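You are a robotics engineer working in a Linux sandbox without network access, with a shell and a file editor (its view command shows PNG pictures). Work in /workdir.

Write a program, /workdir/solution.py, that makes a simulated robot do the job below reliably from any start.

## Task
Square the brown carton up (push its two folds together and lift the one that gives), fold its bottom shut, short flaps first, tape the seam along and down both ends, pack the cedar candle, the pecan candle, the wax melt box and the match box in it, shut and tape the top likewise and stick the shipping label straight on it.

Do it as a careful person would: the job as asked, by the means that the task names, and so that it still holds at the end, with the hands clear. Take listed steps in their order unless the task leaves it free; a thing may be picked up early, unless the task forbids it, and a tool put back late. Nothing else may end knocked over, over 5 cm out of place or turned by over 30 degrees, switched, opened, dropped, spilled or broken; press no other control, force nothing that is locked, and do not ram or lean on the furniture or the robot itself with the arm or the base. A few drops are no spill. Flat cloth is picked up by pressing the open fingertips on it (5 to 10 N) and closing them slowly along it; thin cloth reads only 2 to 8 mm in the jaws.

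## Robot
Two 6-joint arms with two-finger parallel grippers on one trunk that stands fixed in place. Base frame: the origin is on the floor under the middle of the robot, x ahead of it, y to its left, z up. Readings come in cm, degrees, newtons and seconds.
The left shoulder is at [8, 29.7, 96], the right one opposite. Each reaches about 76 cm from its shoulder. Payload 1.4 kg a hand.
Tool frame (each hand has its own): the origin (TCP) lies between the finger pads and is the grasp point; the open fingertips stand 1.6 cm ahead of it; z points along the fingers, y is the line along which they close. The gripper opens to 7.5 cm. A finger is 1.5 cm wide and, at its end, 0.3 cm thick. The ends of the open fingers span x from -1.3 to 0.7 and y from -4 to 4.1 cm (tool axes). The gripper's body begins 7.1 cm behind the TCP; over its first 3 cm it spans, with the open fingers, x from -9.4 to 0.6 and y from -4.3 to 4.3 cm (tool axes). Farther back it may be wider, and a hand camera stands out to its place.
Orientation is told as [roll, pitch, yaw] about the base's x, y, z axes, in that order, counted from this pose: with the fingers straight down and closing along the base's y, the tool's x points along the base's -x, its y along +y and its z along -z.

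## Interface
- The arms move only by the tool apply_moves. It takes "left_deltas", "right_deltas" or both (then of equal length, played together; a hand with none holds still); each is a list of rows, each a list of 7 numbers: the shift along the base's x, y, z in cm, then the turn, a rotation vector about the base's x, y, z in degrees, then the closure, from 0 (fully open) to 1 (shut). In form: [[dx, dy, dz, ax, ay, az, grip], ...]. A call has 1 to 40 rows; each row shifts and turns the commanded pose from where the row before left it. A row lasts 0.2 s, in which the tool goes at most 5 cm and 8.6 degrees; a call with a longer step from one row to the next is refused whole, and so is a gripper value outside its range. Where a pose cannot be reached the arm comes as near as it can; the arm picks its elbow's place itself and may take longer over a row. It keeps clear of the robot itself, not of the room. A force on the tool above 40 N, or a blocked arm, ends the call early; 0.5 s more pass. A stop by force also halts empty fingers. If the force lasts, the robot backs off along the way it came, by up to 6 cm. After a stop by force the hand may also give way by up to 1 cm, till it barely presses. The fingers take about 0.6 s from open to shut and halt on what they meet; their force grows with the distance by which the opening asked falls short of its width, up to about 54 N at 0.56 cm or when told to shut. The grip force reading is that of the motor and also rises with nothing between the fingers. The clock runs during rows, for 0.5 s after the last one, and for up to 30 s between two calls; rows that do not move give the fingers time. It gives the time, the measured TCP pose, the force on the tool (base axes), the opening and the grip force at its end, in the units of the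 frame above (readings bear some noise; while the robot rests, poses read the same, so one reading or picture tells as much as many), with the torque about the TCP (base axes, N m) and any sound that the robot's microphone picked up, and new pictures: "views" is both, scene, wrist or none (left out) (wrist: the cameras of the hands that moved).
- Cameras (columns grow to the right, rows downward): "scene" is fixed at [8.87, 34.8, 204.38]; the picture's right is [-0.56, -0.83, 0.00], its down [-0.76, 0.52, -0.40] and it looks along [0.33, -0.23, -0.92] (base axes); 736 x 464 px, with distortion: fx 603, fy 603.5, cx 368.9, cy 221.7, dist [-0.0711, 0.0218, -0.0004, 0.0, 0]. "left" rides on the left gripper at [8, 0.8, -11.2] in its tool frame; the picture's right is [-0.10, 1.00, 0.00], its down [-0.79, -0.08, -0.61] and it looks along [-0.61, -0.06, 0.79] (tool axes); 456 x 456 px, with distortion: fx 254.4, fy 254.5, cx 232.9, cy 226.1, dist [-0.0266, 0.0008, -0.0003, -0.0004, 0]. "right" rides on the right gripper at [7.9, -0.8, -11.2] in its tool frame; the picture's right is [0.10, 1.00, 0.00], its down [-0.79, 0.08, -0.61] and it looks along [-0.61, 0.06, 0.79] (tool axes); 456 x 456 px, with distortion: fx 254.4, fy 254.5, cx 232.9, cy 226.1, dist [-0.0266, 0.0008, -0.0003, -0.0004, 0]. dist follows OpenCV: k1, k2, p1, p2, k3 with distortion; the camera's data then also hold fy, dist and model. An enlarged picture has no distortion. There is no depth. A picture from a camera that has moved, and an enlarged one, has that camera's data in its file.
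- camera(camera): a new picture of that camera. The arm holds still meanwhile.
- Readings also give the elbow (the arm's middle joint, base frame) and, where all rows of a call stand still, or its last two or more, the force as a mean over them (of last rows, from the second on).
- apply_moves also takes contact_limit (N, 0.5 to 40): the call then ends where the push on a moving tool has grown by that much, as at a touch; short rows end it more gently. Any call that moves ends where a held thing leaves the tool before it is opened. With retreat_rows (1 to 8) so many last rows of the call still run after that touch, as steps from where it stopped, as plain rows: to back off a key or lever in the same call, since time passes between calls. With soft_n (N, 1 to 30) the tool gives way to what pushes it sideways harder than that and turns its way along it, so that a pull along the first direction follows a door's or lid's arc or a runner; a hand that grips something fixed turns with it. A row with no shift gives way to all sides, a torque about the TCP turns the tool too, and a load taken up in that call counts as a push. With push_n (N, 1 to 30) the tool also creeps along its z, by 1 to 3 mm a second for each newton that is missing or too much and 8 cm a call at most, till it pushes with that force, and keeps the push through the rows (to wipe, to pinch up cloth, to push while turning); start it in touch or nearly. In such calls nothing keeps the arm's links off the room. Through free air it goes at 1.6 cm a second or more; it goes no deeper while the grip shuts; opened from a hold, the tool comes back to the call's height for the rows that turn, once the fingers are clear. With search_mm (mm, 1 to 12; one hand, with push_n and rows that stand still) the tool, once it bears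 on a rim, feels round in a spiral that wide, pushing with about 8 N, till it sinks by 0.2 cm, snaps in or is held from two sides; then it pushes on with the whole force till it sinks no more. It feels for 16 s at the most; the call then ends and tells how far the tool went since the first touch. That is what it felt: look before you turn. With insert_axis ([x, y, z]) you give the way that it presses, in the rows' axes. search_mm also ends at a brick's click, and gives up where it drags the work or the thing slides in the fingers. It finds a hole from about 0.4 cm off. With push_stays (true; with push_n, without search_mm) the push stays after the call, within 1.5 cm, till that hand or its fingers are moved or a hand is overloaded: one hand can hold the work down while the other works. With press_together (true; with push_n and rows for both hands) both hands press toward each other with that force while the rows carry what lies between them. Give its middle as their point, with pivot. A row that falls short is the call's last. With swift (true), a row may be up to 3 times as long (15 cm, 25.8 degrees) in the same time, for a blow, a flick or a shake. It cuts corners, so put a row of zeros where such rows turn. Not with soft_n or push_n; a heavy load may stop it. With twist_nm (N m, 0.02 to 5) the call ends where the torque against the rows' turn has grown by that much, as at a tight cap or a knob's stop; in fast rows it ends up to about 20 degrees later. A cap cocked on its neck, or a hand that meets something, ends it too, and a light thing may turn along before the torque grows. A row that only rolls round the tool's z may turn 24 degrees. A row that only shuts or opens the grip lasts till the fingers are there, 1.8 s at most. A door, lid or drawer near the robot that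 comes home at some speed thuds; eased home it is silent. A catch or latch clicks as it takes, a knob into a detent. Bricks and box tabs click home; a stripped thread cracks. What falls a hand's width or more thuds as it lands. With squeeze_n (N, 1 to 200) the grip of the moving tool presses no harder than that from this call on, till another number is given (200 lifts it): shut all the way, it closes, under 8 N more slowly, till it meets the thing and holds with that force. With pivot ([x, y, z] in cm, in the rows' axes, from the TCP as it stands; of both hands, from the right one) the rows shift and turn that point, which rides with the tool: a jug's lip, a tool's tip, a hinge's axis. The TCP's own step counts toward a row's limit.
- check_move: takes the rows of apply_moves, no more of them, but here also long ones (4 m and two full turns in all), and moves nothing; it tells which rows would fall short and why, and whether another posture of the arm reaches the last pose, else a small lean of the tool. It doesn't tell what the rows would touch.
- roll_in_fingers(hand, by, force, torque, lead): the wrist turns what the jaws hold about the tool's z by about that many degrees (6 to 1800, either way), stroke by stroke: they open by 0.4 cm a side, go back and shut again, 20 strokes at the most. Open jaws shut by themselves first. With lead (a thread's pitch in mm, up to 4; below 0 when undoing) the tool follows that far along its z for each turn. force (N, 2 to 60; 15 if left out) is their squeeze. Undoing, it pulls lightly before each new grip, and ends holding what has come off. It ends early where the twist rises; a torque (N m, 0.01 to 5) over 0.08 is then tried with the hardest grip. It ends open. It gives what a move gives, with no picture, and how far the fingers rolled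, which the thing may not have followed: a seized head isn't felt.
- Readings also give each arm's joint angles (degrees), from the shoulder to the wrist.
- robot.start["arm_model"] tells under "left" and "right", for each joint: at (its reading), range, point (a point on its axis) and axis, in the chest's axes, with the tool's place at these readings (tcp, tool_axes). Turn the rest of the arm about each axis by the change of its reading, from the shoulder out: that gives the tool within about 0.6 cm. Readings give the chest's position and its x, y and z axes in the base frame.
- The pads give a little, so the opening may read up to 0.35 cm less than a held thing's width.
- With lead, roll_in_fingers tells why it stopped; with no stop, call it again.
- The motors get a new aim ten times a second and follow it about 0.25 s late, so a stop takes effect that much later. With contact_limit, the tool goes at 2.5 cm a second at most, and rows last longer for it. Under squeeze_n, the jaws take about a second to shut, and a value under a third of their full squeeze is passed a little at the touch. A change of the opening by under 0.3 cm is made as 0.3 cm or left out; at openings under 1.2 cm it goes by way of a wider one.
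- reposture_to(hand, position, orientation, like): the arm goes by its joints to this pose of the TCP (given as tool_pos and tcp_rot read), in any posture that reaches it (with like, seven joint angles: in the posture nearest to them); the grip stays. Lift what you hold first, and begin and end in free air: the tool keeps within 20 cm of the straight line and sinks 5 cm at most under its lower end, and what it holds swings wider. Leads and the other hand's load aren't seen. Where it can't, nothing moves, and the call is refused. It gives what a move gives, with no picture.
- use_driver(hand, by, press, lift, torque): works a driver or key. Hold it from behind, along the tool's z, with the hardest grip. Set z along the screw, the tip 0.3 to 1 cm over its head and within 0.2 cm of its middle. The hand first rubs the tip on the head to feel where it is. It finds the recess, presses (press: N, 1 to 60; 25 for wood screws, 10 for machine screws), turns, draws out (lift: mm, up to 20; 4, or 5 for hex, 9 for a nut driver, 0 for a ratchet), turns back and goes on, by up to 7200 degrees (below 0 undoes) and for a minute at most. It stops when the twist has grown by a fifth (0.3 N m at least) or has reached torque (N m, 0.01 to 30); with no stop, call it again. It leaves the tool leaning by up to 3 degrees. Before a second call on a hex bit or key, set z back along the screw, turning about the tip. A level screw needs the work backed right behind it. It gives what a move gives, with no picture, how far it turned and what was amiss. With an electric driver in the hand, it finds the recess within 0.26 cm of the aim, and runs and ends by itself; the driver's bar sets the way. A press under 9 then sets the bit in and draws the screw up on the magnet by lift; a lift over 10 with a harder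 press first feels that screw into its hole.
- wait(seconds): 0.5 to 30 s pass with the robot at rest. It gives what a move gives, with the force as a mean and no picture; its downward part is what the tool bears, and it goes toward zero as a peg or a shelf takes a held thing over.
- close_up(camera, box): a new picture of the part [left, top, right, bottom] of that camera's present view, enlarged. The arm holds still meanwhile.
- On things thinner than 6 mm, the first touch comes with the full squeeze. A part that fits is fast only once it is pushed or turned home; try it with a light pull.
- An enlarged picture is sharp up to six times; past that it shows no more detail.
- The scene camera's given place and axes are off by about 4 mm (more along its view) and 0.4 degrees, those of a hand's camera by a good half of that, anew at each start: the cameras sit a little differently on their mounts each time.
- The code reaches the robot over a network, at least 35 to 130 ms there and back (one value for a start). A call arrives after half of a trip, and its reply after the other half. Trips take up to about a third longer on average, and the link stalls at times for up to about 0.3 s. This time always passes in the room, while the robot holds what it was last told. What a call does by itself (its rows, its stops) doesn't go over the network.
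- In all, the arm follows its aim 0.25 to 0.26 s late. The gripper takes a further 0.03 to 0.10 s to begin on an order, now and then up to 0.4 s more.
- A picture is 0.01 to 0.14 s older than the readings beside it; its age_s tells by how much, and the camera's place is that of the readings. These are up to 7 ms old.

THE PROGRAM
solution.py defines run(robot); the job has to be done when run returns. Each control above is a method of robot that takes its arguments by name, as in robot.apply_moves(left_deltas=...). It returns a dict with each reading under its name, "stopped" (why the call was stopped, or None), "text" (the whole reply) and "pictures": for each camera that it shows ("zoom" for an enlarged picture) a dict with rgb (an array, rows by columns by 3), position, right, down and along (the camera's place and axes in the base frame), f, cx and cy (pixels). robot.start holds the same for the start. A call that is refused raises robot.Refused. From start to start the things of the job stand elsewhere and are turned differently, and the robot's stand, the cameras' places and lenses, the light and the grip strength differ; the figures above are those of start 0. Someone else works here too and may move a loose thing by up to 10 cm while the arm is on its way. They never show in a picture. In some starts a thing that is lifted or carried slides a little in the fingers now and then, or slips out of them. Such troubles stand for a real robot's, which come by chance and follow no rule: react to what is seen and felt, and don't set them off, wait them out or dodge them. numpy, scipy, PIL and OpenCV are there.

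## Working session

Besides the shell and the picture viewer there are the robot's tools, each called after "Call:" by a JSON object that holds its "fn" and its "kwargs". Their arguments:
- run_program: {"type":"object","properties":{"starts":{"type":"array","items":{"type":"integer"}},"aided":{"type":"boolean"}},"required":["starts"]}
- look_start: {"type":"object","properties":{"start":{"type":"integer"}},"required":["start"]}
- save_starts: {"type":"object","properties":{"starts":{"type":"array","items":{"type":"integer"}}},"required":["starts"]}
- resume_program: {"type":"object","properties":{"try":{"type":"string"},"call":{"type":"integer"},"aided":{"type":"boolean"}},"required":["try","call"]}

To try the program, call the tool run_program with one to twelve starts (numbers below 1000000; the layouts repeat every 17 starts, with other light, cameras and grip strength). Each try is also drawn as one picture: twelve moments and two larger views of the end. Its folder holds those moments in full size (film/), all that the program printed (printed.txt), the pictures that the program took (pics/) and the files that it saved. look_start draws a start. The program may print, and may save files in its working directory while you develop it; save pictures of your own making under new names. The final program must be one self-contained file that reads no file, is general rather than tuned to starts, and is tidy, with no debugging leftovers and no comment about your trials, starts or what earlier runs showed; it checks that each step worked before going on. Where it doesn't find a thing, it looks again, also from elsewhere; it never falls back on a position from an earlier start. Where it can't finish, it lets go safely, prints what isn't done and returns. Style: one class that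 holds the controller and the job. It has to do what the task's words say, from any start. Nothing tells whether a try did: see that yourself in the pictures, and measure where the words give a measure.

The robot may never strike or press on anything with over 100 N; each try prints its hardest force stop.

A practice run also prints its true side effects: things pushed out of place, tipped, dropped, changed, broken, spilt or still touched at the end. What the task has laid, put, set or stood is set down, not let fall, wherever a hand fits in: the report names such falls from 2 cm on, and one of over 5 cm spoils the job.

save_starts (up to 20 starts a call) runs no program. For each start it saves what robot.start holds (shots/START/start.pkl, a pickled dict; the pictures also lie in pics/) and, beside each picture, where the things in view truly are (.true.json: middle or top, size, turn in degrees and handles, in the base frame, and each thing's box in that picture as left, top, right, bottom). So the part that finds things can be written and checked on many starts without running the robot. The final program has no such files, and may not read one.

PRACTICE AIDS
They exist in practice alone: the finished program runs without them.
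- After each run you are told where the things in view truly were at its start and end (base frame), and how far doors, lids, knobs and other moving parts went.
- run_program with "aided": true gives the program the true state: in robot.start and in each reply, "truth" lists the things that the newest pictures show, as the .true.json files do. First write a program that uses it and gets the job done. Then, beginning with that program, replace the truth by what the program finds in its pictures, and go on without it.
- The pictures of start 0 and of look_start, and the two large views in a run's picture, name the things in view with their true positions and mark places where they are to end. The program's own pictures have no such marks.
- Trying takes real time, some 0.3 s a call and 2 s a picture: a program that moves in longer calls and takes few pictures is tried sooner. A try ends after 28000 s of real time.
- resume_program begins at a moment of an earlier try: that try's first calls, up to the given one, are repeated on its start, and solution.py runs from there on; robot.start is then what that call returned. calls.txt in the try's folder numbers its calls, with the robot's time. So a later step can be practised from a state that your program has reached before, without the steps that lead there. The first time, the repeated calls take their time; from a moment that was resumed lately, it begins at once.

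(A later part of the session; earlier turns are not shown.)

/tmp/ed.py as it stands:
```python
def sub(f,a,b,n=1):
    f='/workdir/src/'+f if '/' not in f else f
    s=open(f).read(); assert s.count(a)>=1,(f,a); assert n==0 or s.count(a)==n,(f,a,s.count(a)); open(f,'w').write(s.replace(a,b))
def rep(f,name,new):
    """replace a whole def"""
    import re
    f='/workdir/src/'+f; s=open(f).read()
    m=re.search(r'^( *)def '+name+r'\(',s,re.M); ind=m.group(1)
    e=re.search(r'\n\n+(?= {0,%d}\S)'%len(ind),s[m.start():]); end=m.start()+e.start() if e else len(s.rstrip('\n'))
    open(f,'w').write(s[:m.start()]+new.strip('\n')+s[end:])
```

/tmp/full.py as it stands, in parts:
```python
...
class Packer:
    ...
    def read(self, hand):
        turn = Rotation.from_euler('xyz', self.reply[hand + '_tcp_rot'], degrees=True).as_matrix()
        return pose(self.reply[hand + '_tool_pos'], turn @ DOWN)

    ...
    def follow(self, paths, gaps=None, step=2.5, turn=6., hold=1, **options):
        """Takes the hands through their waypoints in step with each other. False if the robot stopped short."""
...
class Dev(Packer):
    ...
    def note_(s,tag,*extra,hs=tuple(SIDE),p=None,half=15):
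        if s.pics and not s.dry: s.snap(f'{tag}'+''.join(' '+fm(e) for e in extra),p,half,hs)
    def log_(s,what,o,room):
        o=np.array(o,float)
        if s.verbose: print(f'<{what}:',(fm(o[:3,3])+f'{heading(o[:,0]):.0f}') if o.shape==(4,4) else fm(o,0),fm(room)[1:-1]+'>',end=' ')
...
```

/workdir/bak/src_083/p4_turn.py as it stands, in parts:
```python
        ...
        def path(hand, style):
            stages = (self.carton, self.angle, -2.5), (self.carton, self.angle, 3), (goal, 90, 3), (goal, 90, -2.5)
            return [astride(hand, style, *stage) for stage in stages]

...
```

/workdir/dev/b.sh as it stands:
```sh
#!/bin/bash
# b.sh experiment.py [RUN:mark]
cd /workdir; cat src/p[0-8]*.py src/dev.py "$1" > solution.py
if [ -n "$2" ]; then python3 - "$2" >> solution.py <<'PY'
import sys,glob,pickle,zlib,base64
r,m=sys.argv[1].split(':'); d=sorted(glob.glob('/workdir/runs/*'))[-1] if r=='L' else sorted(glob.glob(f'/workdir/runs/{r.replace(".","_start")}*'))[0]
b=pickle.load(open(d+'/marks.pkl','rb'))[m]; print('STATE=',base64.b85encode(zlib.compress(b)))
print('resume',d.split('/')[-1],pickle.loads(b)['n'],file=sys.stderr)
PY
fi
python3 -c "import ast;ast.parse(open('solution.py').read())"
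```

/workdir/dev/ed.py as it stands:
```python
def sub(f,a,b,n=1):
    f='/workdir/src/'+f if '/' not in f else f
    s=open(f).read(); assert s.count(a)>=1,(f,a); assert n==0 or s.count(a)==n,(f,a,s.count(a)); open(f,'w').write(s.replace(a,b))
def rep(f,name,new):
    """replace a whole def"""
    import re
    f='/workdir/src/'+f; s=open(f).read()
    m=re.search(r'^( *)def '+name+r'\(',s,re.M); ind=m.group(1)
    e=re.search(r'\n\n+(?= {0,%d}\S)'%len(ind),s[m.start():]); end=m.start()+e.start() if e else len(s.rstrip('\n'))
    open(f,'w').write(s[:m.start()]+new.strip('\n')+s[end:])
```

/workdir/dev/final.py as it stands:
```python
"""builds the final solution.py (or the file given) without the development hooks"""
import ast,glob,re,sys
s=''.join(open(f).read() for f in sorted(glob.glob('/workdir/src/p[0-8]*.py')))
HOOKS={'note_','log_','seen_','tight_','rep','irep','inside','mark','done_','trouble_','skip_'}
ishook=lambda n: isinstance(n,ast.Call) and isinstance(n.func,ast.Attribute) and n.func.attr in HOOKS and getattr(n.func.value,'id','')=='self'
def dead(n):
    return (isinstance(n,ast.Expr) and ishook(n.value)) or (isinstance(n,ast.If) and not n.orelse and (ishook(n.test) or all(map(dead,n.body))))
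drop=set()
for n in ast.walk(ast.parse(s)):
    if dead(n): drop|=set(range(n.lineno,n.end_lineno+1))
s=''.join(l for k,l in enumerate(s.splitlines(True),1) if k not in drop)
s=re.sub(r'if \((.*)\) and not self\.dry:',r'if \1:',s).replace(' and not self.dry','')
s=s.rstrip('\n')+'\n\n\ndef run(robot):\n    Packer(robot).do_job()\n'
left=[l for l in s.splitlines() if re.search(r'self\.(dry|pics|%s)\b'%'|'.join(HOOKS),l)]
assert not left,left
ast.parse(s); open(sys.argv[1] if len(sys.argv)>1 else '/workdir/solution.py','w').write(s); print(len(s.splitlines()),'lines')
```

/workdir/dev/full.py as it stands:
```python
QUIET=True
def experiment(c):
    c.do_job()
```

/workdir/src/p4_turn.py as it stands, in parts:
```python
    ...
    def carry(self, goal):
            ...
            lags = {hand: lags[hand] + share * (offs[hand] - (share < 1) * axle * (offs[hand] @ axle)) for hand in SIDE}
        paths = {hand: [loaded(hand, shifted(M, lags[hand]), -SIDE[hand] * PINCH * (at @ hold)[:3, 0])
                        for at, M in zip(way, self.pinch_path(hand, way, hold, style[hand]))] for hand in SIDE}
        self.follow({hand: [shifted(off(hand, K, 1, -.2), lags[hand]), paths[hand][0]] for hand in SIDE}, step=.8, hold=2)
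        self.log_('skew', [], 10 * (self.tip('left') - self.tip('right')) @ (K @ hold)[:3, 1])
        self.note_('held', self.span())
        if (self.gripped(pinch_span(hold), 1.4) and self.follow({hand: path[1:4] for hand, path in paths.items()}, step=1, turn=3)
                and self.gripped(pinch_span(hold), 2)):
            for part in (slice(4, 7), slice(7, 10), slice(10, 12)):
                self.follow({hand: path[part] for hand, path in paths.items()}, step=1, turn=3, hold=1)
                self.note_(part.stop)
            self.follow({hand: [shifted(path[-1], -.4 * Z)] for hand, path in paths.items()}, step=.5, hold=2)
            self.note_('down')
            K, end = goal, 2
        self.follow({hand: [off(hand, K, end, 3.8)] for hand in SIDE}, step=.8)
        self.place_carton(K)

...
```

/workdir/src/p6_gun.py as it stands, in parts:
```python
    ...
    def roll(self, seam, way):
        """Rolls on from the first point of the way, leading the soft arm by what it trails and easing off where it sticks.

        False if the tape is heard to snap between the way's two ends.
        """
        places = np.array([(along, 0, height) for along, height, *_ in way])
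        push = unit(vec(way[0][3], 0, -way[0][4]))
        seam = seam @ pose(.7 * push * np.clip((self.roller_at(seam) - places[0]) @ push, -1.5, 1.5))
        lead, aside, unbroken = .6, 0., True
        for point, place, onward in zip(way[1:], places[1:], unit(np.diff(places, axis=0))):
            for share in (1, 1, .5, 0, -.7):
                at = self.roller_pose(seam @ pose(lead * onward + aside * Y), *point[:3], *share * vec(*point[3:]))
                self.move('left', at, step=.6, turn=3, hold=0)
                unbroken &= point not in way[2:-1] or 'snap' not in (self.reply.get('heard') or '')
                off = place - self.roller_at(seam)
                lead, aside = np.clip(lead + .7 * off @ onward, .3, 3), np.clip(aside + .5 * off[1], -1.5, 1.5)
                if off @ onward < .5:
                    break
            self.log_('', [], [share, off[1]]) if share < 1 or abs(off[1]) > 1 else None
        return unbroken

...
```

```bash
cd /workdir; python3 - <<'E'
exec(open('dev/ed.py').read())
sub('p6_gun.py',"            self.log_('', [], [share, off[1]]) if share < 1 or abs(off[1]) > 1 else None\n","            if share < 1 or abs(off[1]) > 1:\n                self.log_('', [], [share, off[1]])\n")
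sub('p4_turn.py',"""            for part in (slice(4, 7), slice(7, 10), slice(10, 12)):
                self.follow({hand: path[part] for hand, path in paths.items()}, step=1, turn=3, hold=1)
                self.note_(part.stop)
""","""            for first in (4, 7, 10):
                self.follow({hand: path[first:first + 3] for hand, path in paths.items()}, step=1, turn=3)
                self.note_(first)
""")
E
cat > dev/lint.py <<'E'
import ast,sys,re,builtins,symtable
s=open(sys.argv[1]).read(); t=ast.parse(s)
words=re.findall(r'\w+',s)
for n in ast.walk(t):
    if isinstance(n,ast.FunctionDef):
        if words.count(n.name)<2 and n.name not in('__init__',): print('unused def',n.name)
        st={x.id for x in ast.walk(n) if isinstance(x,ast.Name) and isinstance(x.ctx,ast.Store)}|{a.arg for a in n.args.args}
        ld={x.id for x in ast.walk(n) if isinstance(x,ast.Name) and isinstance(x.ctx,ast.Load)}
        if st-ld-{'_'}: print('unused in',n.name,st-ld-{'_'})
top=symtable.symtable(s,'f','exec'); G={x.get_name() for x in top.get_symbols() if x.is_assigned() or x.is_imported()}
for g in G:
    if words.count(g)<2: print('unused global',g)
def walk(tb):
    for x in tb.get_symbols():
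        if x.is_global() and x.get_name() not in G and not hasattr(builtins,x.get_name()): print('undefined',x.get_name(),'in',tb.get_name())
    for c in tb.get_children(): walk(c)
walk(top)
attrs={(x.attr,type(x.ctx).__name__) for x in ast.walk(t) if isinstance(x,ast.Attribute) and getattr(x.value,'id','')=='self'}
defs={n.name for n in ast.walk(t) if isinstance(n,ast.FunctionDef)}
print('undefined attrs',{a for a,c in attrs if c=='Load' and (a,'Store') not in attrs and a not in defs},'unread',{a for a,c in attrs if c=='Store' and (a,'Load') not in attrs})
print('long lines',sum(len(l)>140 for l in s.splitlines()),max(map(len,s.splitlines())))
E
python3 dev/final.py /tmp/final.py; python3 dev/lint.py /tmp/final.py; sleep 200; grep -ac "Could not" /tmp/d*.txt | tr '\n' ' '; grep -ao "<turn the [^>]*>" /tmp/d*.txt
```

```text
2464 lines
unused def on_plane
unused in spot {'self'}
unused in best {'self'}
unused in fold_pose {'self'}
unused in pinch_pose {'self'}
unused in attempt {'self'}
unused global on_plane
unused global ROLLER_RADIUS
undefined attrs set() unread set()
long lines 11 149
/tmp/d0.txt:0 /tmp/d1.txt:0 /tmp/d10.txt:0 /tmp/d12.txt:0 /tmp/d2.txt:0 /tmp/d3.txt:0 /tmp/d10.txt:<turn the match box: [36.0 16.0 77.1]-120 1.7>
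/tmp/d10.txt:<turn the wax melt box: [40.0 12.0 77.4]-120 1.7>
/tmp/d12.txt:<turn the match box: [39.0 18.0 77.1]-120 1.7>
/tmp/d2.txt:<turn the wax melt box: [43.0 14.0 77.4]-90 1.7>
/tmp/d3.txt:<turn the wax melt box: [43.0 22.0 77.4]-90 1.7>
```

```bash
cd /workdir; grep -n "def on_plane" -A8 src/p0*.py | head -12; grep -n "ROLLER_RADIUS" src/*.py dev/*.py | cut -c1-160| head -3; for i in 10 12 2 3; do grep -ac "packed, taped" /tmp/d$i.txt; done; dev/b.sh dev/full.py; cat dev/dsum.sh
```

```text
src/p0_geom.py:435:def on_plane(picture, pixels, height):
src/p0_geom.py-436-    d = rays(picture, pixels)
src/p0_geom.py-437-    return picture['position'] + d * ((height - picture['position'][2]) / d[..., 2:])
src/p0_geom.py-438-
src/p0_geom.py-439-
src/p0_geom.py-440-def seen_at(picture, image, points):
src/p0_geom.py-441-    """The values of an image of the picture's size at a grid of points in space; zero outside of it."""
src/p0_geom.py-442-    pixels = project(picture, points).astype(np.float32)
src/p0_geom.py-443-    return cv2.remap(image, pixels[..., 0], pixels[..., 1], cv2.INTER_LINEAR)
src/p0_geom.py:56:GUN_CENTRE, ROLLER, ROLLER_RADIUS = np.array([4., 1, 0]), np.array([16.55, -3.3, 0]), 1.2
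1
1
1
1
for i in ${@:-$(seq 0 16)}; do echo "$i $(cat /tmp/d$i.txt | tr '\n' ' ' | grep -a -o '<\(stances\|reach the\|open the\|hold\|draw\|work\)[^>]*>\|Could not[^.]*\|Error.*\|real [0-9]*' | tr '\n' ' ' | sed -e 's/ the carton//g;s/ the folds//g;s/ 76.0//g;s/ 88.4//g;s/stances/st/g;s/ square: \[\]//g' | cut -c1-420)"; done
```

Call:
{"fn": "run_program", "kwargs": {"starts": [170,171,172,173,174,175,176,177,180,182,184,186], "aided": true}}

```text
start 170: the program ran to its end; ended at 1563 s after 740 calls; force stops 0; side effects: none; picture: runs/086_start170/film.png
truly, at the start (base frame, cm): brown carton middle [46.5, 7.2, 76.2], turned -90.0 degrees; cedar candle middle [57.5, 34.5, 78.3], turned -90.0 degrees; brown carton inside top [42.0, 7.2, 83.6], turned -90.0 degrees; pecan candle middle [49.7, 25.5, 78.3], turned -90.0 degrees; wax melt box middle [57.7, 25.5, 77.8], turned -90.0 degrees; match box middle [49.5, 34.6, 77.5], turned -90.0 degrees; shipping label middle [50.9, -29.5, 83.5], turned -90.0 degrees; brown carton back bottom flap middle [37.7, -7.3, 77.1], turned to 0.0 degrees (shut 90.0, open 0.0); brown carton front bottom flap middle [37.7, 7.2, 76.2], turned to 0.0 degrees (shut 90.0, open 0.0); brown carton back wall middle [46.5, -7.3, 77.1], turned to 178.0 degrees (shut 90.0, open 0.0); brown carton left bottom flap middle [38.1, 10.5, 76.8], turned to 0.0 degrees (shut 90.0, open 0.0); brown carton left wall middle [46.5, 10.5, 76.8], turned to 2.0 degrees (shut 90.0, open 0.0); teal t-shirt middle [44.1, 68.9, 79.1], its own corners (two of the hem, then the upper outer ends) [[40.9, 67.8, 76.9], [43.5, 67.1, 76.1], [49.9, 60.3, 76.1], [41.4, 78.9, 76.2]], the middle of its top edge [48.5, 70.6, 76.2],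 21% lying open; brown carton back top flap middle [55.3, -7.3, 77.1], turned to 0.0 degrees (shut 90.0, open 0.0); red tape gun middle [50.0, 48.5, 78.9], turned 0.0 degrees; brown carton front top flap middle [55.3, 7.2, 76.2], turned to 0.0 degrees (shut 90.0, open 0.0)
truly, at the end (base frame, cm): brown carton middle [49.5, -7.2, 81.2], turned -140.0 degrees; shipping label middle [42.9, 0.5, 86.5], turned -49.0 degrees; red tape gun middle [48.8, 48.0, 78.9], turned -2.0 degrees; label feeder middle [53.5, -29.5, 79.7], turned -90.0 degrees; brown carton right wall middle [36.4, -8.4, 81.2], turned to 89.3 degrees (shut 90.0, open 0.0); order tray middle [53.5, 30.0, 76.6], turned -90.0 degrees; brown carton right top flap middle [39.2, -6.0, 85.9], turned to 91.0 degrees (shut 90.0, open 0.0); brown carton back wall middle [39.8, 4.1, 81.2], turned to 90.7 degrees (shut 90.0, open 0.0); brown carton back top flap middle [42.1, 1.3, 86.3], turned to 90.4 degrees (shut 90.0, open 0.0); brown carton front top flap middle [47.1, -4.4, 86.3], turned to 90.4 degrees (shut 90.0, open 0.0); teal t-shirt middle [44.1, 68.9, 79.1], its own corners (two of the hem, then the upper outer ends) [[40.9, 67.8, 76.9], [43.5, 67.1, 76.1], [49.9, 60.3, 76.1], [41.4, 78.9, 76.2]], the middle of its top edge [48.5, 70.6, 76.2], 21% lying open; brown carton left top flap middle [50.0, 2.9, 85.9], turned to 90.8 degrees (shut 90.0, open 0.0)
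truly, parts that move: brown carton back bottom flap turns from 90 (shut) to 0 (open) degrees: 0 at the start, -0.7 to 90.4 on the way, 90 at the end; brown carton front bottom flap turns from 90 (shut) to 0 (open) degrees: 0 at the start, 0 to 90.4 on the way, 90 at the end; brown carton back wall turns from 90 (shut) to 0 (open) degrees: 178 at the start, 45 to 178 on the way, 90.7 at the end; brown carton left bottom flap turns from 90 (shut) to 0 (open) degrees: 0 at the start, 0 to 172 on the way, 89.7 at the end; brown carton left wall turns from 90 (shut) to 0 (open) degrees: 2 at the start, 2 to 135 on the way, 89.3 at the end; brown carton back top flap turns from 90 (shut) to 0 (open) degrees: 0 at the start, -2.2 to 90.6 on the way, 90.4 at the end; brown carton front top flap turns from 90 (shut) to 0 (open) degrees: 0 at the start, -3.9 to 90.6 on the way, 90.4 at the end; brown carton left top flap turns from 90 (shut) to 0 (open) degrees: 0 at the start, 0 to 161.6 on the way, 90.8 at the end
s1=31/59 s2=40/79 s3=69/142 s4=178/388 s5=291/629 s6=381/788 s7=423/866 s8=465/943 s9=490/994 s10=581/1198 s11=670/1393 s12=685/1425 s13=713/1474 s14=740/1562 real 2477

start 171: the program ran to its end; ended at 1468 s after 720 calls; force stops 0; side effects: none; picture: runs/086_start171/film.png
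truly, at the start (base frame, cm): brown carton middle [36.5, 2.2, 76.2], turned -90.0 degrees; cedar candle middle [47.5, 29.5, 78.3], turned -90.0 degrees; brown carton inside top [32.0, 2.2, 83.6], turned -90.0 degrees; pecan candle middle [39.7, 20.5, 78.3], turned -90.0 degrees; wax melt box middle [47.7, 20.5, 77.8], turned -90.0 degrees; match box middle [39.5, 29.6, 77.5], turned -90.0 degrees; shipping label middle [40.9, -34.5, 83.5], turned -90.0 degrees; brown carton back bottom flap middle [27.7, -12.3, 77.1], turned to 0.0 degrees (shut 90.0, open 0.0); brown carton back wall middle [36.5, -12.3, 77.1], turned to 178.0 degrees (shut 90.0, open 0.0); brown carton front bottom flap middle [27.7, 2.2, 76.2], turned to 0.0 degrees (shut 90.0, open 0.0); brown carton left bottom flap middle [28.1, 5.5, 76.8], turned to 0.0 degrees (shut 90.0, open 0.0); order tray middle [43.5, 25.0, 76.6], turned -90.0 degrees; brown carton left wall middle [36.5, 5.5, 76.8], turned to 2.0 degrees (shut 90.0, open 0.0); brown carton back top flap middle [45.3, -12.3, 77.1], turned to 0.0 degrees (shut 90.0, open 0.0); red tape gun middle [40.0, 43.5, 78.9], turned 0.0 degrees; brown carton front top flap middle [45.3, 2.2, 76.2], turned to 0.0 degrees (shut 90.0, open 0.0)
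truly, at the end (base frame, cm): brown carton middle [45.0, -9.0, 81.2], turned -145.0 degrees; shipping label middle [38.9, -1.0, 86.5], turned -55.0 degrees; red tape gun middle [38.5, 43.0, 78.9], turned 0.0 degrees; label feeder middle [43.5, -34.5, 79.7], turned -90.0 degrees; order tray middle [43.5, 25.0, 76.6], turned -90.0 degrees; brown carton right wall middle [31.9, -9.1, 81.2], turned to 89.4 degrees (shut 90.0, open 0.0); brown carton right top flap middle [35.0, -6.9, 85.9], turned to 90.7 degrees (shut 90.0, open 0.0); teal t-shirt middle [34.1, 63.9, 79.1], its own corners (two of the hem, then the upper outer ends) [[30.9, 62.8, 76.9], [33.5, 62.2, 76.1], [39.9, 55.3, 76.1], [31.4, 73.9, 76.2]], the middle of its top edge [38.4, 65.6, 76.2], 21% lying open; brown carton front top flap middle [42.9, -6.0, 86.3], turned to 90.3 degrees (shut 90.0, open 0.0); brown carton right bottom flap middle [35.0, -6.9, 76.5], turned to 89.7 degrees (shut 90.0, open 0.0); brown carton back wall middle [36.4, 3.1, 81.2], turned to 90.6 degrees (shut 90.0, open 0.0); folded booklet middle [56.0, 53.0, 76.1], turned 5.0 degrees; brown carton back top flap middle [38.5, 0.1, 86.3], turned to 90.4 degrees (shut 90.0, open 0.0); brown carton left top flap middle [46.4, 1.0, 85.9], turned to 90.4 degrees (shut 90.0, open 0.0); rubber stamp middle [65.0, -37.0, 79.9], turned -90.0 degrees
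truly, parts that move: brown carton back bottom flap turns from 90 (shut) to 0 (open) degrees: 0 at the start, -0.9 to 90.5 on the way, 90 at the end; brown carton back wall turns from 90 (shut) to 0 (open) degrees: 178 at the start, 45 to 178 on the way, 90.6 at the end; brown carton front bottom flap turns from 90 (shut) to 0 (open) degrees: 0 at the start, 0 to 90.5 on the way, 90 at the end; brown carton left bottom flap turns from 90 (shut) to 0 (open) degrees: 0 at the start, 0 to 170.4 on the way, 89.7 at the end; brown carton left wall turns from 90 (shut) to 0 (open) degrees: 2 at the start, 2 to 135 on the way, 89.4 at the end; brown carton back top flap turns from 90 (shut) to 0 (open) degrees: 0 at the start, -0.4 to 90.6 on the way, 90.4 at the end; brown carton front top flap turns from 90 (shut) to 0 (open) degrees: 0 at the start, -1.6 to 90.5 on the way, 90.3 at the end; brown carton left top flap turns from 90 (shut) to 0 (open) degrees: 0 at the start, -0.4 to 161.6 on the way, 90.4 at the end
s1=31/52 s2=40/65 s3=67/124 s4=173/357 s5=287/593 s6=362/723 s7=399/796 s8=441/871 s9=463/917 s10=559/1121 s11=650/1308 s12=666/1338 s13=696/1387 s14=720/1467 real 2427

start 172: the program ran to its end; ended at 1568 s after 781 calls; force stops 0; side effects: none; picture: runs/086_start172/film.png
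truly, at the start (base frame, cm): brown carton middle [52.1, 3.2, 76.2], turned -102.0 degrees; cedar candle middle [63.1, 30.2, 78.3], turned -89.0 degrees; brown carton inside top [47.7, 4.1, 83.6], turned -102.0 degrees; pecan candle middle [55.4, 21.1, 78.3], turned -89.0 degrees; wax melt box middle [63.4, 21.2, 77.8], turned -89.0 degrees; match box middle [55.1, 30.2, 77.5], turned -89.0 degrees; shipping label middle [54.4, -29.1, 83.5], turned -95.0 degrees; brown carton back bottom flap middle [40.6, -9.3, 77.1], turned to 0.0 degrees (shut 90.0, open 0.0); brown carton front bottom flap middle [43.5, 4.9, 76.2], turned to 0.0 degrees (shut 90.0, open 0.0); brown carton back wall middle [49.2, -11.0, 77.1], turned to 178.0 degrees (shut 90.0, open 0.0); brown carton left bottom flap middle [44.5, 8.0, 76.8], turned to 0.0 degrees (shut 90.0, open 0.0); teal t-shirt middle [49.1, 63.9, 79.1], its own corners (two of the hem, then the upper outer ends) [[45.9, 62.8, 76.9], [48.5, 62.1, 76.1], [54.9, 55.3, 76.1], [46.4, 73.9, 76.2]], the middle of its top edge [53.5, 65.6, 76.2], 21% lying open; brown carton left wall middle [52.7, 6.3, 76.8], turned to 2.0 degrees (shut 90.0, open 0.0); brown carton back top flap middle [57.7, -12.8, 77.1], turned to 0.0 degrees (shut 90.0, open 0.0); red tape gun middle [53.8, 44.3, 78.9], turned 1.0 degrees; label feeder middle [57.0, -29.4, 79.7], turned -95.0 degrees
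truly, at the end (base frame, cm): brown carton middle [48.8, -7.8, 81.2], turned -146.0 degrees; shipping label middle [43.0, 0.3, 86.5], turned -55.0 degrees; brown carton right wall middle [35.6, -7.8, 81.2], turned to 88.2 degrees (shut 90.0, open 0.0); red tape gun middle [52.4, 43.8, 78.9], turned 0.0 degrees; brown carton right top flap middle [38.6, -5.7, 85.9], turned to 89.9 degrees (shut 90.0, open 0.0); label feeder middle [57.0, -29.4, 79.7], turned -95.0 degrees; teal t-shirt middle [49.1, 63.9, 79.0], its own corners (two of the hem, then the upper outer ends) [[45.9, 62.8, 76.9], [48.5, 62.1, 76.1], [54.9, 55.3, 76.1], [46.4, 73.9, 76.2]], the middle of its top edge [53.5, 65.6, 76.2], 21% lying open; brown carton front top flap middle [46.7, -4.8, 86.3], turned to 90.2 degrees (shut 90.0, open 0.0); brown carton back wall middle [40.1, 4.2, 81.2], turned to 91.8 degrees (shut 90.0, open 0.0); order tray middle [59.4, 26.0, 76.6], turned -90.0 degrees; brown carton back top flap middle [42.1, 1.1, 86.3], turned to 90.2 degrees (shut 90.0, open 0.0)
truly, parts that move: brown carton back bottom flap turns from 90 (shut) to 0 (open) degrees: 0 at the start, -1.8 to 90.4 on the way, 90 at the end; brown carton front bottom flap turns from 90 (shut) to 0 (open) degrees: 0 at the start, 0 to 90.4 on the way, 90 at the end; brown carton back wall turns from 90 (shut) to 0 (open) degrees: 178 at the start, 45 to 178 on the way, 91.8 at the end; brown carton left bottom flap turns from 90 (shut) to 0 (open) degrees: 0 at the start, -0.4 to 172 on the way, 89.7 at the end; brown carton left wall turns from 90 (shut) to 0 (open) degrees: 2 at the start, 2 to 135 on the way, 88.2 at the end; brown carton back top flap turns from 90 (shut) to 0 (open) degrees: 0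 at the start, -1.1 to 90.4 on the way, 90.2 at the end; brown carton left top flap turns from 90 (shut) to 0 (open) degrees: 0 at the start, -1.1 to 162 on the way, 89.9 at the end; brown carton front top flap turns from 90 (shut) to 0 (open) degrees: 0 at the start, -2.5 to 90.4 on the way, 90.2 at the end
s1=31/58 s2=40/72 s3=79/152 s4=183/379 s5=283/589 #328:the left forearm s6=394/773 s7=467/900 s8=508/973 s9=534/1022 s10=623/1216 s11=711/1402 s12=726/1431 s13=754/1480 s14=781/1567 real 2521

start 173: the program ran to its end; ended at 1567 s after 756 calls; force stops 0; side effects: none; picture: runs/086_start173/film.png
truly, at the start (base frame, cm): brown carton middle [47.4, 10.7, 76.2], turned -95.0 degrees; cedar candle middle [62.6, 40.3, 78.3], turned -90.0 degrees; brown carton inside top [42.9, 11.1, 83.6], turned -95.0 degrees; pecan candle middle [54.7, 31.4, 78.3], turned -90.0 degrees; wax melt box middle [62.7, 31.3, 77.8], turned -90.0 degrees; match box middle [54.6, 40.5, 77.5], turned -90.0 degrees; shipping label middle [53.7, -23.6, 83.5], turned -103.0 degrees; brown carton back bottom flap middle [37.3, -3.0, 77.1], turned to 0.0 degrees (shut 90.0, open 0.0); brown carton back wall middle [46.1, -3.8, 77.1], turned to 178.0 degrees (shut 90.0, open 0.0); brown carton left bottom flap middle [39.3, 14.7, 76.8], turned to 0.0 degrees (shut 90.0, open 0.0); brown carton front bottom flap middle [38.6, 11.4, 76.2], turned to 0.0 degrees (shut 90.0, open 0.0); brown carton left wall middle [47.6, 13.9, 76.8], turned to 2.0 degrees (shut 90.0, open 0.0); order tray middle [58.5, 35.9, 76.6], turned -90.0 degrees; brown carton back top flap middle [54.8, -4.5, 77.1], turned to 0.0 degrees (shut 90.0, open 0.0); brown carton left top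 flap middle [56.0, 13.2, 76.8], turned to 0.0 degrees (shut 90.0, open 0.0); red tape gun middle [56.3, 55.0, 78.9], turned -6.0 degrees
truly, at the end (base frame, cm): brown carton middle [48.5, -7.4, 81.2], turned -149.0 degrees; shipping label middle [43.1, 0.9, 86.5], turned -59.0 degrees; brown carton right wall middle [35.4, -6.6, 81.2], turned to 88.4 degrees (shut 90.0, open 0.0); brown carton right top flap middle [38.5, -4.6, 85.9], turned to 89.9 degrees (shut 90.0, open 0.0); label feeder middle [56.2, -24.1, 79.7], turned -103.0 degrees; brown carton back wall middle [40.6, 5.2, 81.2], turned to 91.6 degrees (shut 90.0, open 0.0); order tray middle [59.6, 35.5, 76.6], turned -88.0 degrees; brown carton back top flap middle [42.5, 2.0, 86.3], turned to 90.2 degrees (shut 90.0, open 0.0); brown carton front top flap middle [46.7, -4.2, 86.3], turned to 90.2 degrees (shut 90.0, open 0.0); red tape gun middle [55.9, 55.0, 78.9], turned -6.0 degrees; brown carton left top flap middle [50.6, 2.4, 85.9], turned to 89.9 degrees (shut 90.0, open 0.0)
truly, parts that move: brown carton back bottom flap turns from 90 (shut) to 0 (open) degrees: 0 at the start, -0.1 to 90.4 on the way, 90 at the end; brown carton back wall turns from 90 (shut) to 0 (open) degrees: 178 at the start, 45 to 178 on the way, 91.6 at the end; brown carton left bottom flap turns from 90 (shut) to 0 (open) degrees: 0 at the start, -0.3 to 172 on the way, 89.7 at the end; brown carton front bottom flap turns from 90 (shut) to 0 (open) degrees: 0 at the start, 0 to 90.4 on the way, 90 at the end; brown carton left wall turns from 90 (shut) to 0 (open) degrees: 2 at the start, 2 to 135 on the way, 88.4 at the end; brown carton back top flap turns from 90 (shut) to 0 (open) degrees: 0 at the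 start, -1.2 to 90.4 on the way, 90.2 at the end; brown carton left top flap turns from 90 (shut) to 0 (open) degrees: 0 at the start, -0.2 to 161.7 on the way, 89.9 at the end; brown carton front top flap turns from 90 (shut) to 0 (open) degrees: 0 at the start, -2.9 to 90.4 on the way, 90.2 at the end
s1=31/56 s2=40/69 s3=68/132 s4=176/377 s5=278/588 s6=373/754 #381:held thing left the tool; the  [#381 Run the wax melt box slipped out of the fingers] s7=438/871 s8=482/951 s9=505/1001 s10=596/1200 s11=687/1398 s12=702/1429 s13=730/1480 s14=756/1566 real 2566

start 174: the program ran to its end; ended at 1804 s after 878 calls; force stops 0; side effects: none; picture: runs/086_start174/film.png
truly, at the start (base frame, cm): brown carton middle [49.1, 11.3, 76.2], turned -99.0 degrees; cedar candle middle [57.5, 39.5, 78.3], turned -90.0 degrees; brown carton inside top [44.7, 12.0, 83.6], turned -99.0 degrees; pecan candle middle [49.7, 30.5, 78.3], turned -90.0 degrees; wax melt box middle [57.7, 30.5, 77.8], turned -90.0 degrees; match box middle [49.5, 39.6, 77.5], turned -90.0 degrees; shipping label middle [48.6, -24.2, 83.5], turned -85.0 degrees; brown carton back bottom flap middle [38.1, -1.6, 77.1], turned to 0.0 degrees (shut 90.0, open 0.0); brown carton back wall middle [46.7, -3.0, 77.1], turned to 178.0 degrees (shut 90.0, open 0.0); brown carton front bottom flap middle [40.4, 12.7, 76.2], turned to 0.0 degrees (shut 90.0, open 0.0); brown carton left bottom flap middle [41.3, 15.8, 76.8], turned to 0.0 degrees (shut 90.0, open 0.0); brown carton left wall middle [49.6, 14.5, 76.8], turned to 2.0 degrees (shut 90.0, open 0.0); brown carton back top flap middle [55.4, -4.4, 77.1], turned to 0.0 degrees (shut 90.0, open 0.0); red tape gun middle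 [47.0, 54.2, 78.9], turned 1.0 degrees; label feeder middle [51.2, -24.0, 79.7], turned -85.0 degrees; brown carton front top flap middle [57.7, 9.9, 76.2], turned to 0.0 degrees (shut 90.0, open 0.0)
truly, at the end (base frame, cm): brown carton middle [48.3, -8.6, 81.2], turned -144.0 degrees; shipping label middle [42.2, -0.5, 86.5], turned -53.0 degrees; label feeder middle [51.5, -24.0, 79.7], turned -86.0 degrees; red tape gun middle [45.9, 53.6, 78.9], turned 1.0 degrees; brown carton right wall middle [35.3, -8.9, 81.2], turned to 90.4 degrees (shut 90.0, open 0.0); brown carton right top flap middle [38.3, -6.7, 85.9], turned to 89.9 degrees (shut 90.0, open 0.0); order tray middle [54.0, 36.4, 76.6], turned -97.0 degrees; brown carton front top flap middle [46.1, -5.6, 86.3], turned to 90.2 degrees (shut 90.0, open 0.0); brown carton back wall middle [39.6, 3.5, 81.2], turned to 89.6 degrees (shut 90.0, open 0.0); brown carton back top flap middle [41.8, 0.5, 86.3], turned to 90.2 degrees (shut 90.0, open 0.0); brown carton left top flap middle [49.6, 1.6, 85.9], turned to 89.9 degrees (shut 90.0, open 0.0); blunt pencil middle [57.5, -60.1, 76.4], turned -91.0 degrees
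truly, parts that move: brown carton back bottom flap turns from 90 (shut) to 0 (open) degrees: 0 at the start, -0.4 to 90.4 on the way, 90 at the end; brown carton back wall turns from 90 (shut) to 0 (open) degrees: 178 at the start, 45 to 178 on the way, 89.6 at the end; brown carton front bottom flap turns from 90 (shut) to 0 (open) degrees: 0 at the start, 0 to 90.4 on the way, 90 at the end; brown carton left bottom flap turns from 90 (shut) to 0 (open) degrees: 0 at the start, -0.3 to 160.4 on the way, 89.7 at the end; brown carton left wall turns from 90 (shut) to 0 (open) degrees: 2 at the start, 2 to 135 on the way, 90.4 at the end; brown carton back top flap turns from 90 (shut) to 0 (open) degrees: 0 at the start, -0.9 to 90.4 on the way, 90.2 at the end; brown carton front top flap turns from 90 (shut) to 0 (open) degrees: 0 at the start, -3.1 to 90.4 on the way, 90.2 at the end; brown carton left top flap turns from 90 (shut) to 0 (open) degrees: 0 at the start, 0 to 161.7 on the way, 89.9 at the end
s1=31/59 s2=40/74 [#115 Run the carton does not stay square] s3=215/423 s4=324/668 s5=427/882 s6=515/1036 #523:arm can't take that pose from  s7=561/1116 s8=604/1196 s9=629/1245 s10=718/1445 s11=806/1638 s12=821/1669 s13=851/1718 s14=878/1803 real 2746

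start 175: the program ran to its end; ended at 1538 s after 722 calls; force stops 0; side effects: none; picture: runs/086_start175/film.png
truly, at the start (base frame, cm): brown carton middle [46.2, 3.0, 76.2], turned -92.0 degrees; cedar candle middle [62.0, 29.4, 78.3], turned -91.0 degrees; brown carton inside top [41.7, 3.2, 83.6], turned -92.0 degrees; pecan candle middle [54.0, 20.5, 78.3], turned -91.0 degrees; wax melt box middle [62.0, 20.4, 77.8], turned -91.0 degrees; match box middle [54.0, 29.6, 77.5], turned -91.0 degrees; shipping label middle [49.3, -35.9, 83.5], turned -118.0 degrees; brown carton back bottom flap middle [36.8, -11.1, 77.1], turned to 0.0 degrees (shut 90.0, open 0.0); brown carton front bottom flap middle [37.5, 3.4, 76.2], turned to 0.0 degrees (shut 90.0, open 0.0); brown carton left bottom flap middle [38.0, 6.6, 76.8], turned to 0.0 degrees (shut 90.0, open 0.0); brown carton back wall middle [45.6, -11.5, 77.1], turned to 178.0 degrees (shut 90.0, open 0.0); brown carton left wall middle [46.3, 6.3, 76.8], turned to 2.0 degrees (shut 90.0, open 0.0); brown carton back top flap middle [54.3, -11.8, 77.1], turned to 0.0 degrees (shut 90.0, open 0.0); teal t-shirt middle [49.1, 63.9, 79.1], its own corners (two of the hem, then the upper outer ends) [[45.9, 62.8, 76.9], [48.5, 62.1, 76.1], [54.9, 55.3, 76.1], [46.4, 73.9, 76.2]], the middle of its top edge [53.5, 65.6, 76.2], 21% lying open; brown carton front top flap middle [55.0, 2.6, 76.2], turned to 0.0 degrees (shut 90.0, open 0.0); brown carton left top flap middle [54.7, 5.9, 76.8], turned to 0.0 degrees (shut 90.0, open 0.0)
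truly, at the end (base frame, cm): brown carton middle [48.3, -8.2, 81.2], turned -144.0 degrees; shipping label middle [42.1, -0.2, 86.5], turned -52.0 degrees; label feeder middle [51.6, -37.1, 79.7], turned -118.0 degrees; red tape gun middle [51.1, 45.3, 78.9], turned -3.0 degrees; brown carton right wall middle [35.1, -8.6, 81.2], turned to 88.5 degrees (shut 90.0, open 0.0); brown carton right top flap middle [38.1, -6.3, 85.9], turned to 90.0 degrees (shut 90.0, open 0.0); brown carton front top flap middle [46.1, -5.2, 86.3], turned to 90.2 degrees (shut 90.0, open 0.0); brown carton back wall middle [39.3, 3.6, 81.2], turned to 91.5 degrees (shut 90.0, open 0.0); teal t-shirt middle [49.1, 63.9, 79.1], its own corners (two of the hem, then the upper outer ends) [[45.9, 62.8, 76.9], [48.5, 62.1, 76.1], [54.9, 55.3, 76.1], [46.4, 73.9, 76.2]], the middle of its top edge [53.5, 65.6, 76.2], 21% lying open; order tray middle [58.1, 24.8, 76.6], turned -91.0 degrees; brown carton back top flap middle [41.5, 0.6, 86.3], turned to 90.2 degrees (shut 90.0, open 0.0); brown carton left top flap middle [49.5, 1.7, 85.9], turned to 89.9 degrees (shut 90.0, open 0.0)
truly, parts that move: brown carton back bottom flap turns from 90 (shut) to 0 (open) degrees: 0 at the start, 0 to 90.4 on the way, 90 at the end; brown carton front bottom flap turns from 90 (shut) to 0 (open) degrees: 0 at the start, 0 to 90.4 on the way, 90 at the end; brown carton left bottom flap turns from 90 (shut) to 0 (open) degrees: 0 at the start, -0.4 to 172 on the way, 89.7 at the end; brown carton back wall turns from 90 (shut) to 0 (open) degrees: 178 at the start, 45 to 178 on the way, 91.5 at the end; brown carton left wall turns from 90 (shut) to 0 (open) degrees: 2 at the start, 2 to 135 on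 the way, 88.5 at the end; brown carton back top flap turns from 90 (shut) to 0 (open) degrees: 0 at the start, -1.6 to 90.4 on the way, 90.2 at the end; brown carton front top flap turns from 90 (shut) to 0 (open) degrees: 0 at the start, -2 to 90.4 on the way, 90.2 at the end; brown carton left top flap turns from 90 (shut) to 0 (open) degrees: 0 at the start, -0.8 to 161.8 on the way, 89.9 at the end
s1=31/59 s2=40/76 s3=67/137 s4=174/383 s5=277/604 #323:the left forearm #324:the left forearm #340:the left forearm #341:the left forearm s6=351/735 s7=407/839 s8=451/918 s9=473/965 s10=564/1171 s11=652/1368 s12=667/1398 s13=696/1450 s14=722/1537 real 2501

start 176: the program ran to its end; ended at 1615 s after 794 calls; force stops 0; side effects: none; picture: runs/086_start176/film.png
truly, at the start (base frame, cm): brown carton middle [37.3, 6.3, 76.2], turned -87.0 degrees; cedar candle middle [50.2, 34.3, 78.3], turned -91.0 degrees; brown carton inside top [32.9, 6.0, 83.6], turned -87.0 degrees; pecan candle middle [42.3, 25.4, 78.3], turned -91.0 degrees; wax melt box middle [50.3, 25.3, 77.8], turned -91.0 degrees; match box middle [42.2, 34.5, 77.5], turned -91.0 degrees; shipping label middle [45.6, -27.3, 83.5], turned -60.0 degrees; brown carton back bottom flap middle [29.4, -8.7, 77.1], turned to 0.0 degrees (shut 90.0, open 0.0); brown carton front bottom flap middle [28.6, 5.8, 76.2], turned to 0.0 degrees (shut 90.0, open 0.0); brown carton left bottom flap middle [28.8, 9.1, 76.8], turned to 0.0 degrees (shut 90.0, open 0.0); brown carton back wall middle [38.1, -8.2, 77.1], turned to 178.0 degrees (shut 90.0, open 0.0); brown carton left wall middle [37.2, 9.5, 76.8], turned to 2.0 degrees (shut 90.0, open 0.0); order tray middle [46.2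, 29.8, 76.6], turned -91.0 degrees; brown carton back top flap middle [46.9, -7.7, 77.1], turned to 0.0 degrees (shut 90.0, open 0.0); brown carton front top flap middle [46.1, 6.7, 76.2], turned to 0.0 degrees (shut 90.0, open 0.0); brown carton left top flap middle [45.5, 10.0, 76.8], turned to 0.0 degrees (shut 90.0, open 0.0)
truly, at the end (base frame, cm): brown carton middle [48.0, -7.3, 81.2], turned -149.0 degrees; shipping label middle [42.6, 1.2, 86.5], turned -58.0 degrees; order tray middle [46.2, 29.9, 76.6], turned -91.0 degrees; red tape gun middle [43.7, 50.5, 78.9], turned -4.0 degrees; label feeder middle [47.9, -26.0, 79.7], turned -60.0 degrees; brown carton right wall middle [34.9, -6.5, 81.2], turned to 88.9 degrees (shut 90.0, open 0.0); brown carton right top flap middle [38.1, -4.5, 85.9], turned to 89.9 degrees (shut 90.0, open 0.0); brown carton back wall middle [40.1, 5.3, 81.2], turned to 91.1 degrees (shut 90.0, open 0.0); teal t-shirt middle [39.1, 68.9, 79.0], its own corners (two of the hem, then the upper outer ends) [[35.9, 67.8, 76.8], [38.5, 67.1, 76.1], [45.0, 60.4, 76.1], [36.4, 78.9, 76.2]], the middle of its top edge [43.5, 70.6, 76.2], 21% lying open; brown carton back top flap middle [42.0, 2.1, 86.3], turned to 90.3 degrees (shut 90.0, open 0.0); brown carton front top flap middle [46.1, -4.1, 86.3], turned to 90.2 degrees (shut 90.0, open 0.0); brown carton left top flap middle [50.1, 2.6, 85.9], turned to 89.9 degrees (shut 90.0, open 0.0)
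truly, parts that move: brown carton back bottom flap turns from 90 (shut) to 0 (open) degrees: 0 at the start, -0.3 to 90.4 on the way, 90 at the end; brown carton front bottom flap turns from 90 (shut) to 0 (open) degrees: 0 at the start, 0 to 90.4 on the way, 90 at the end; brown carton left bottom flap turns from 90 (shut) to 0 (open) degrees: 0 at the start, -0.5 to 172 on the way, 89.7 at the end; brown carton back wall turns from 90 (shut) to 0 (open) degrees: 178 at the start, 45 to 178 on the way, 91.1 at the end; brown carton left wall turns from 90 (shut) to 0 (open) degrees: 2 at the start, 2 to 135 on the way, 88.9 at the end; brown carton back top flap turns from 90 (shut) to 0 (open) degrees: 0 at the start, -0.4 to 90.4 on the way, 90.3 at the end; brown carton front top flap turns from 90 (shut) to 0 (open) degrees: 0 at the start, -1.8 to 90.4 on the way, 90.2 at the end; brown carton left top flap turns from 90 (shut) to 0 (open) degrees: 0 at the start, 0 to 161.6 on the way, 89.9 at the end
s1=31/56 s2=40/74 s3=84/158 s4=188/389 s5=306/630 s6=396/792 s7=438/867 #446:held thing left the tool; the  [#446 Run the cedar candle slipped out of the fingers] s8=497/973 s9=522/1024 s10=617/1232 s11=725/1454 s12=740/1483 s13=768/1529 s14=794/1614 real 2633

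start 177: the program ran to its end; ended at 2199 s after 1053 calls; force stops 0; side effects: none; picture: runs/086_start177/film.png
truly, at the start (base frame, cm): brown carton middle [38.0, 6.0, 76.2], turned -72.0 degrees; cedar candle middle [52.5, 34.5, 78.3], turned -90.0 degrees; brown carton inside top [33.8, 4.7, 83.6], turned -72.0 degrees; pecan candle middle [44.7, 25.5, 78.3], turned -90.0 degrees; wax melt box middle [52.7, 25.5, 77.8], turned -90.0 degrees; match box middle [44.5, 34.6, 77.5], turned -90.0 degrees; shipping label middle [40.5, -33.5, 83.5], turned -77.0 degrees; brown carton front bottom flap middle [29.7, 3.3, 76.2], turned to 0.0 degrees (shut 90.0, open 0.0); brown carton left bottom flap middle [29.1, 6.6, 76.8], turned to 0.0 degrees (shut 90.0, open 0.0); brown carton back bottom flap middle [34.2, -10.4, 77.1], turned to 0.0 degrees (shut 90.0, open 0.0); brown carton left wall middle [37.0, 9.1, 76.8], turned to 2.0 degrees (shut 90.0, open 0.0); brown carton back wall middle [42.5, -7.8, 77.1], turned to 178.0 degrees (shut 90.0, open 0.0); teal t-shirt middle [39.1, 68.9, 79.1], its own corners (two of the hem, then the upper outer ends) [[35.9, 67.8, 76.9], [38.5, 67.1, 76.1], [44.9, 60.3, 76.1], [36.4, 78.9, 76.2]], the middle of its top edge [43.5, 70.6, 76.2], 21% lying open; brown carton left top flap middle [45.0, 11.7, 76.8], turned to 0.0 degrees (shut 90.0, open 0.0); brown carton front top flap middle [46.4, 8.7, 76.2], turned to 0.0 degrees (shut 90.0, open 0.0); brown carton back top flap middle [50.8, -5.1, 77.1], turned to 0.0 degrees (shut 90.0, open 0.0)
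truly, at the end (base frame, cm): brown carton middle [46.1, -8.7, 81.2], turned -140.0 degrees; cedar candle middle [45.6, -5.3, 78.5], turned 14.0 degrees; brown carton inside top [41.3, -3.0, 76.8], turned -140.0 degrees; pecan candle middle [40.1, -5.6, 78.5], turned -115.0 degrees; wax melt box middle [36.4, -0.8, 78.1], turned -140.0 degrees; match box middle [43.1, 3.5, 77.9], turned -154.0 degrees; shipping label middle [40.5, -33.5, 83.5], turned -77.0 degrees; brown carton left top flap middle [49.4, 3.7, 89.6], turned to 1.4 degrees (shut 90.0, open 0.0); brown carton front top flap middle [46.1, -8.8, 90.0], turned to -1.3 degrees (shut 90.0, open 0.0); brown carton left wall middle [49.4, 3.7, 81.3], turned to 88.8 degrees (shut 90.0, open 0.0); brown carton back top flap middle [36.6, 2.2, 90.0], turned to 4.9 degrees (shut 90.0, open 0.0); brown carton left bottom flap middle [46.6, 1.3, 76.6], turned to 89.7 degrees (shut 90.0, open 0.0); leaflet middle [70.5, 10.3, 89.3], turned -90.0 degrees; brown carton back wall middle [36.3, 2.5, 81.3], turned to 91.2 degrees (shut 90.0, open 0.0); brown carton front bottom flap middle [43.7, -5.9, 76.2], turned to 89.8 degrees (shut 90.0, open 0.0); brown carton back bottom flap middle [38.7, -0.3, 76.2], turned to 89.8 degrees (shut 90.0, open 0.0)
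truly, parts that move: brown carton front bottom flap turns from 90 (shut) to 0 (open) degrees: 0 at the start, 0 to 90.3 on the way, 89.8 at the end; brown carton left bottom flap turns from 90 (shut) to 0 (open) degrees: 0 at the start, -0.4 to 159.9 on the way, 89.7 at the end; brown carton back bottom flap turns from 90 (shut) to 0 (open) degrees: 0 at the start, -0.6 to 90.3 on the way, 89.8 at the end; brown carton left wall turns from 90 (shut) to 0 (open) degrees: 2 at the start, 2 to 135 on the way, 88.8 at the end; brown carton back wall turns from 90 (shut) to 0 (open) degrees: 178 at the start, 45 to 178 on the way, 91.2 at the end; brown carton left top flap turns from 90 (shut) to 0 (open) degrees: 0 at the start, 0 to 2.5 on the way, 1.4 at the end; brown carton front top flap turns from 90 (shut) to 0 (open) degrees: 0 at the start, -5.2 to 12.8 on the way, -1.3 at the end; brown carton back top flap turns from 90 (shut) to 0 (open) degrees: 0 at the start, -0.1 to 17.9 on the way, 4.9 at the end
s1=31/58 s2=40/71 s3=68/131 s4=173/367 s5=275/580 s6=394/771 s7=436/847 s8=476/924 s9=500/971 [#635 Run the left flap does not stay folded] [#773 Run the left flap does not stay folded] [#915 Run the left flap does not stay folded] [#1053 Run the left flap does not stay folded] real 3076

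start 180: the program ran to its end; ended at 1638 s after 799 calls; force stops 0; side effects: none; picture: runs/086_start180/film.png
truly, at the start (base frame, cm): brown carton middle [48.9, 3.6, 76.2], turned -86.0 degrees; cedar candle middle [59.3, 21.6, 78.3], turned 171.0 degrees; brown carton inside top [44.4, 3.2, 83.6], turned -86.0 degrees; pecan candle middle [51.6, 30.6, 78.3], turned 171.0 degrees; wax melt box middle [50.4, 22.7, 77.8], turned 171.0 degrees; match box middle [60.7, 29.5, 77.5], turned 171.0 degrees; shipping label middle [50.9, -29.9, 83.5], turned -87.0 degrees; order tray middle [55.5, 26.2, 76.6], turned 171.0 degrees; brown carton left bottom flap middle [40.3, 6.2, 76.8], turned to 0.0 degrees (shut 90.0, open 0.0); brown carton left wall middle [48.6, 6.8, 76.8], turned to 2.0 degrees (shut 90.0, open 0.0); brown carton front bottom flap middle [40.1, 2.9, 76.2], turned to 0.0 degrees (shut 90.0, open 0.0); red tape gun middle [54.9, 45.6, 78.9], turned 7.0 degrees; label feeder middle [53.5, -29.8, 79.7], turned -87.0 degrees; brown carton left top flap middle [57.0, 7.4, 76.8], turned to 0.0 degrees (shut 90.0, open 0.0); brown carton right bottom flap middle [41.8, -14.7, 76.4], turned to -0.0 degrees (shut 90.0, open 0.0); brown carton front top flap middle [57.6, 4.2, 76.2], turned to 0.0 degrees (shut 90.0, open 0.0)
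truly, at the end (base frame, cm): brown carton middle [48.1, -6.6, 81.2], turned -143.0 degrees; shipping label middle [41.9, 1.5, 86.5], turned -52.0 degrees; label feeder middle [53.5, -29.8, 79.7], turned -87.0 degrees; brown carton right wall middle [35.2, -7.2, 81.2], turned to 90.1 degrees (shut 90.0, open 0.0); red tape gun middle [53.6, 44.9, 78.9], turned 7.0 degrees; brown carton right top flap middle [38.1, -5.0, 85.9], turned to 89.9 degrees (shut 90.0, open 0.0); order tray middle [55.5, 26.2, 76.6], turned 171.0 degrees; brown carton back wall middle [39.2, 5.2, 81.2], turned to 89.9 degrees (shut 90.0, open 0.0); brown carton back top flap middle [41.4, 2.3, 86.3], turned to 90.2 degrees (shut 90.0, open 0.0); brown carton front top flap middle [45.9, -3.7, 86.3], turned to 90.2 degrees (shut 90.0, open 0.0); brown carton right bottom flap middle [38.1, -5.0, 76.5], turned to 89.7 degrees (shut 90.0, open 0.0); brown carton left top flap middle [49.2, 3.6, 85.9], turned to 89.9 degrees (shut 90.0, open 0.0); brown carton left wall middle [52.1, 5.8, 81.2], turned to 90.1 degrees (shut 90.0, open 0.0)
truly, parts that move: brown carton left bottom flap turns from 90 (shut) to 0 (open) degrees: 0 at the start, -0.5 to 172 on the way, 89.7 at the end; brown carton left wall turns from 90 (shut) to 0 (open) degrees: 2 at the start, 2 to 135 on the way, 90.1 at the end; brown carton front bottom flap turns from 90 (shut) to 0 (open) degrees: 0 at the start, 0 to 90.5 on the way, 90 at the end; brown carton left top flap turns from 90 (shut) to 0 (open) degrees: 0 at the start, 0 to 160.7 on the way, 89.9 at the end; brown carton right bottom flap turns from 90 (shut) to 0 (open) degrees: -0 at the start, -0 to 169.1 on the way, 89.7 at the end; brown carton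 front top flap turns from 90 (shut) to 0 (open) degrees: 0 at the start, -2.1 to 90.4 on the way, 90.2 at the end; brown carton back bottom flap turns from 90 (shut) to 0 (open) degrees: 0 at the start, 0 to 90.5 on the way, 90 at the end; brown carton right wall turns from 90 (shut) to 0 (open) degrees: 2 at the start, 2 to 135 on the way, 90.1 at the end
s1=31/57 s2=40/70 s3=78/153 s4=187/394 s5=287/608 #344:the left forearm s6=408/818 #452:the left forearm s7=477/945 #508:the left forearm #508:arm was blocked (forearm on so s8=520/1024 s9=545/1072 s10=637/1273 s11=728/1472 s12=743/1502 s13=774/1554 s14=799/1638 real 2606

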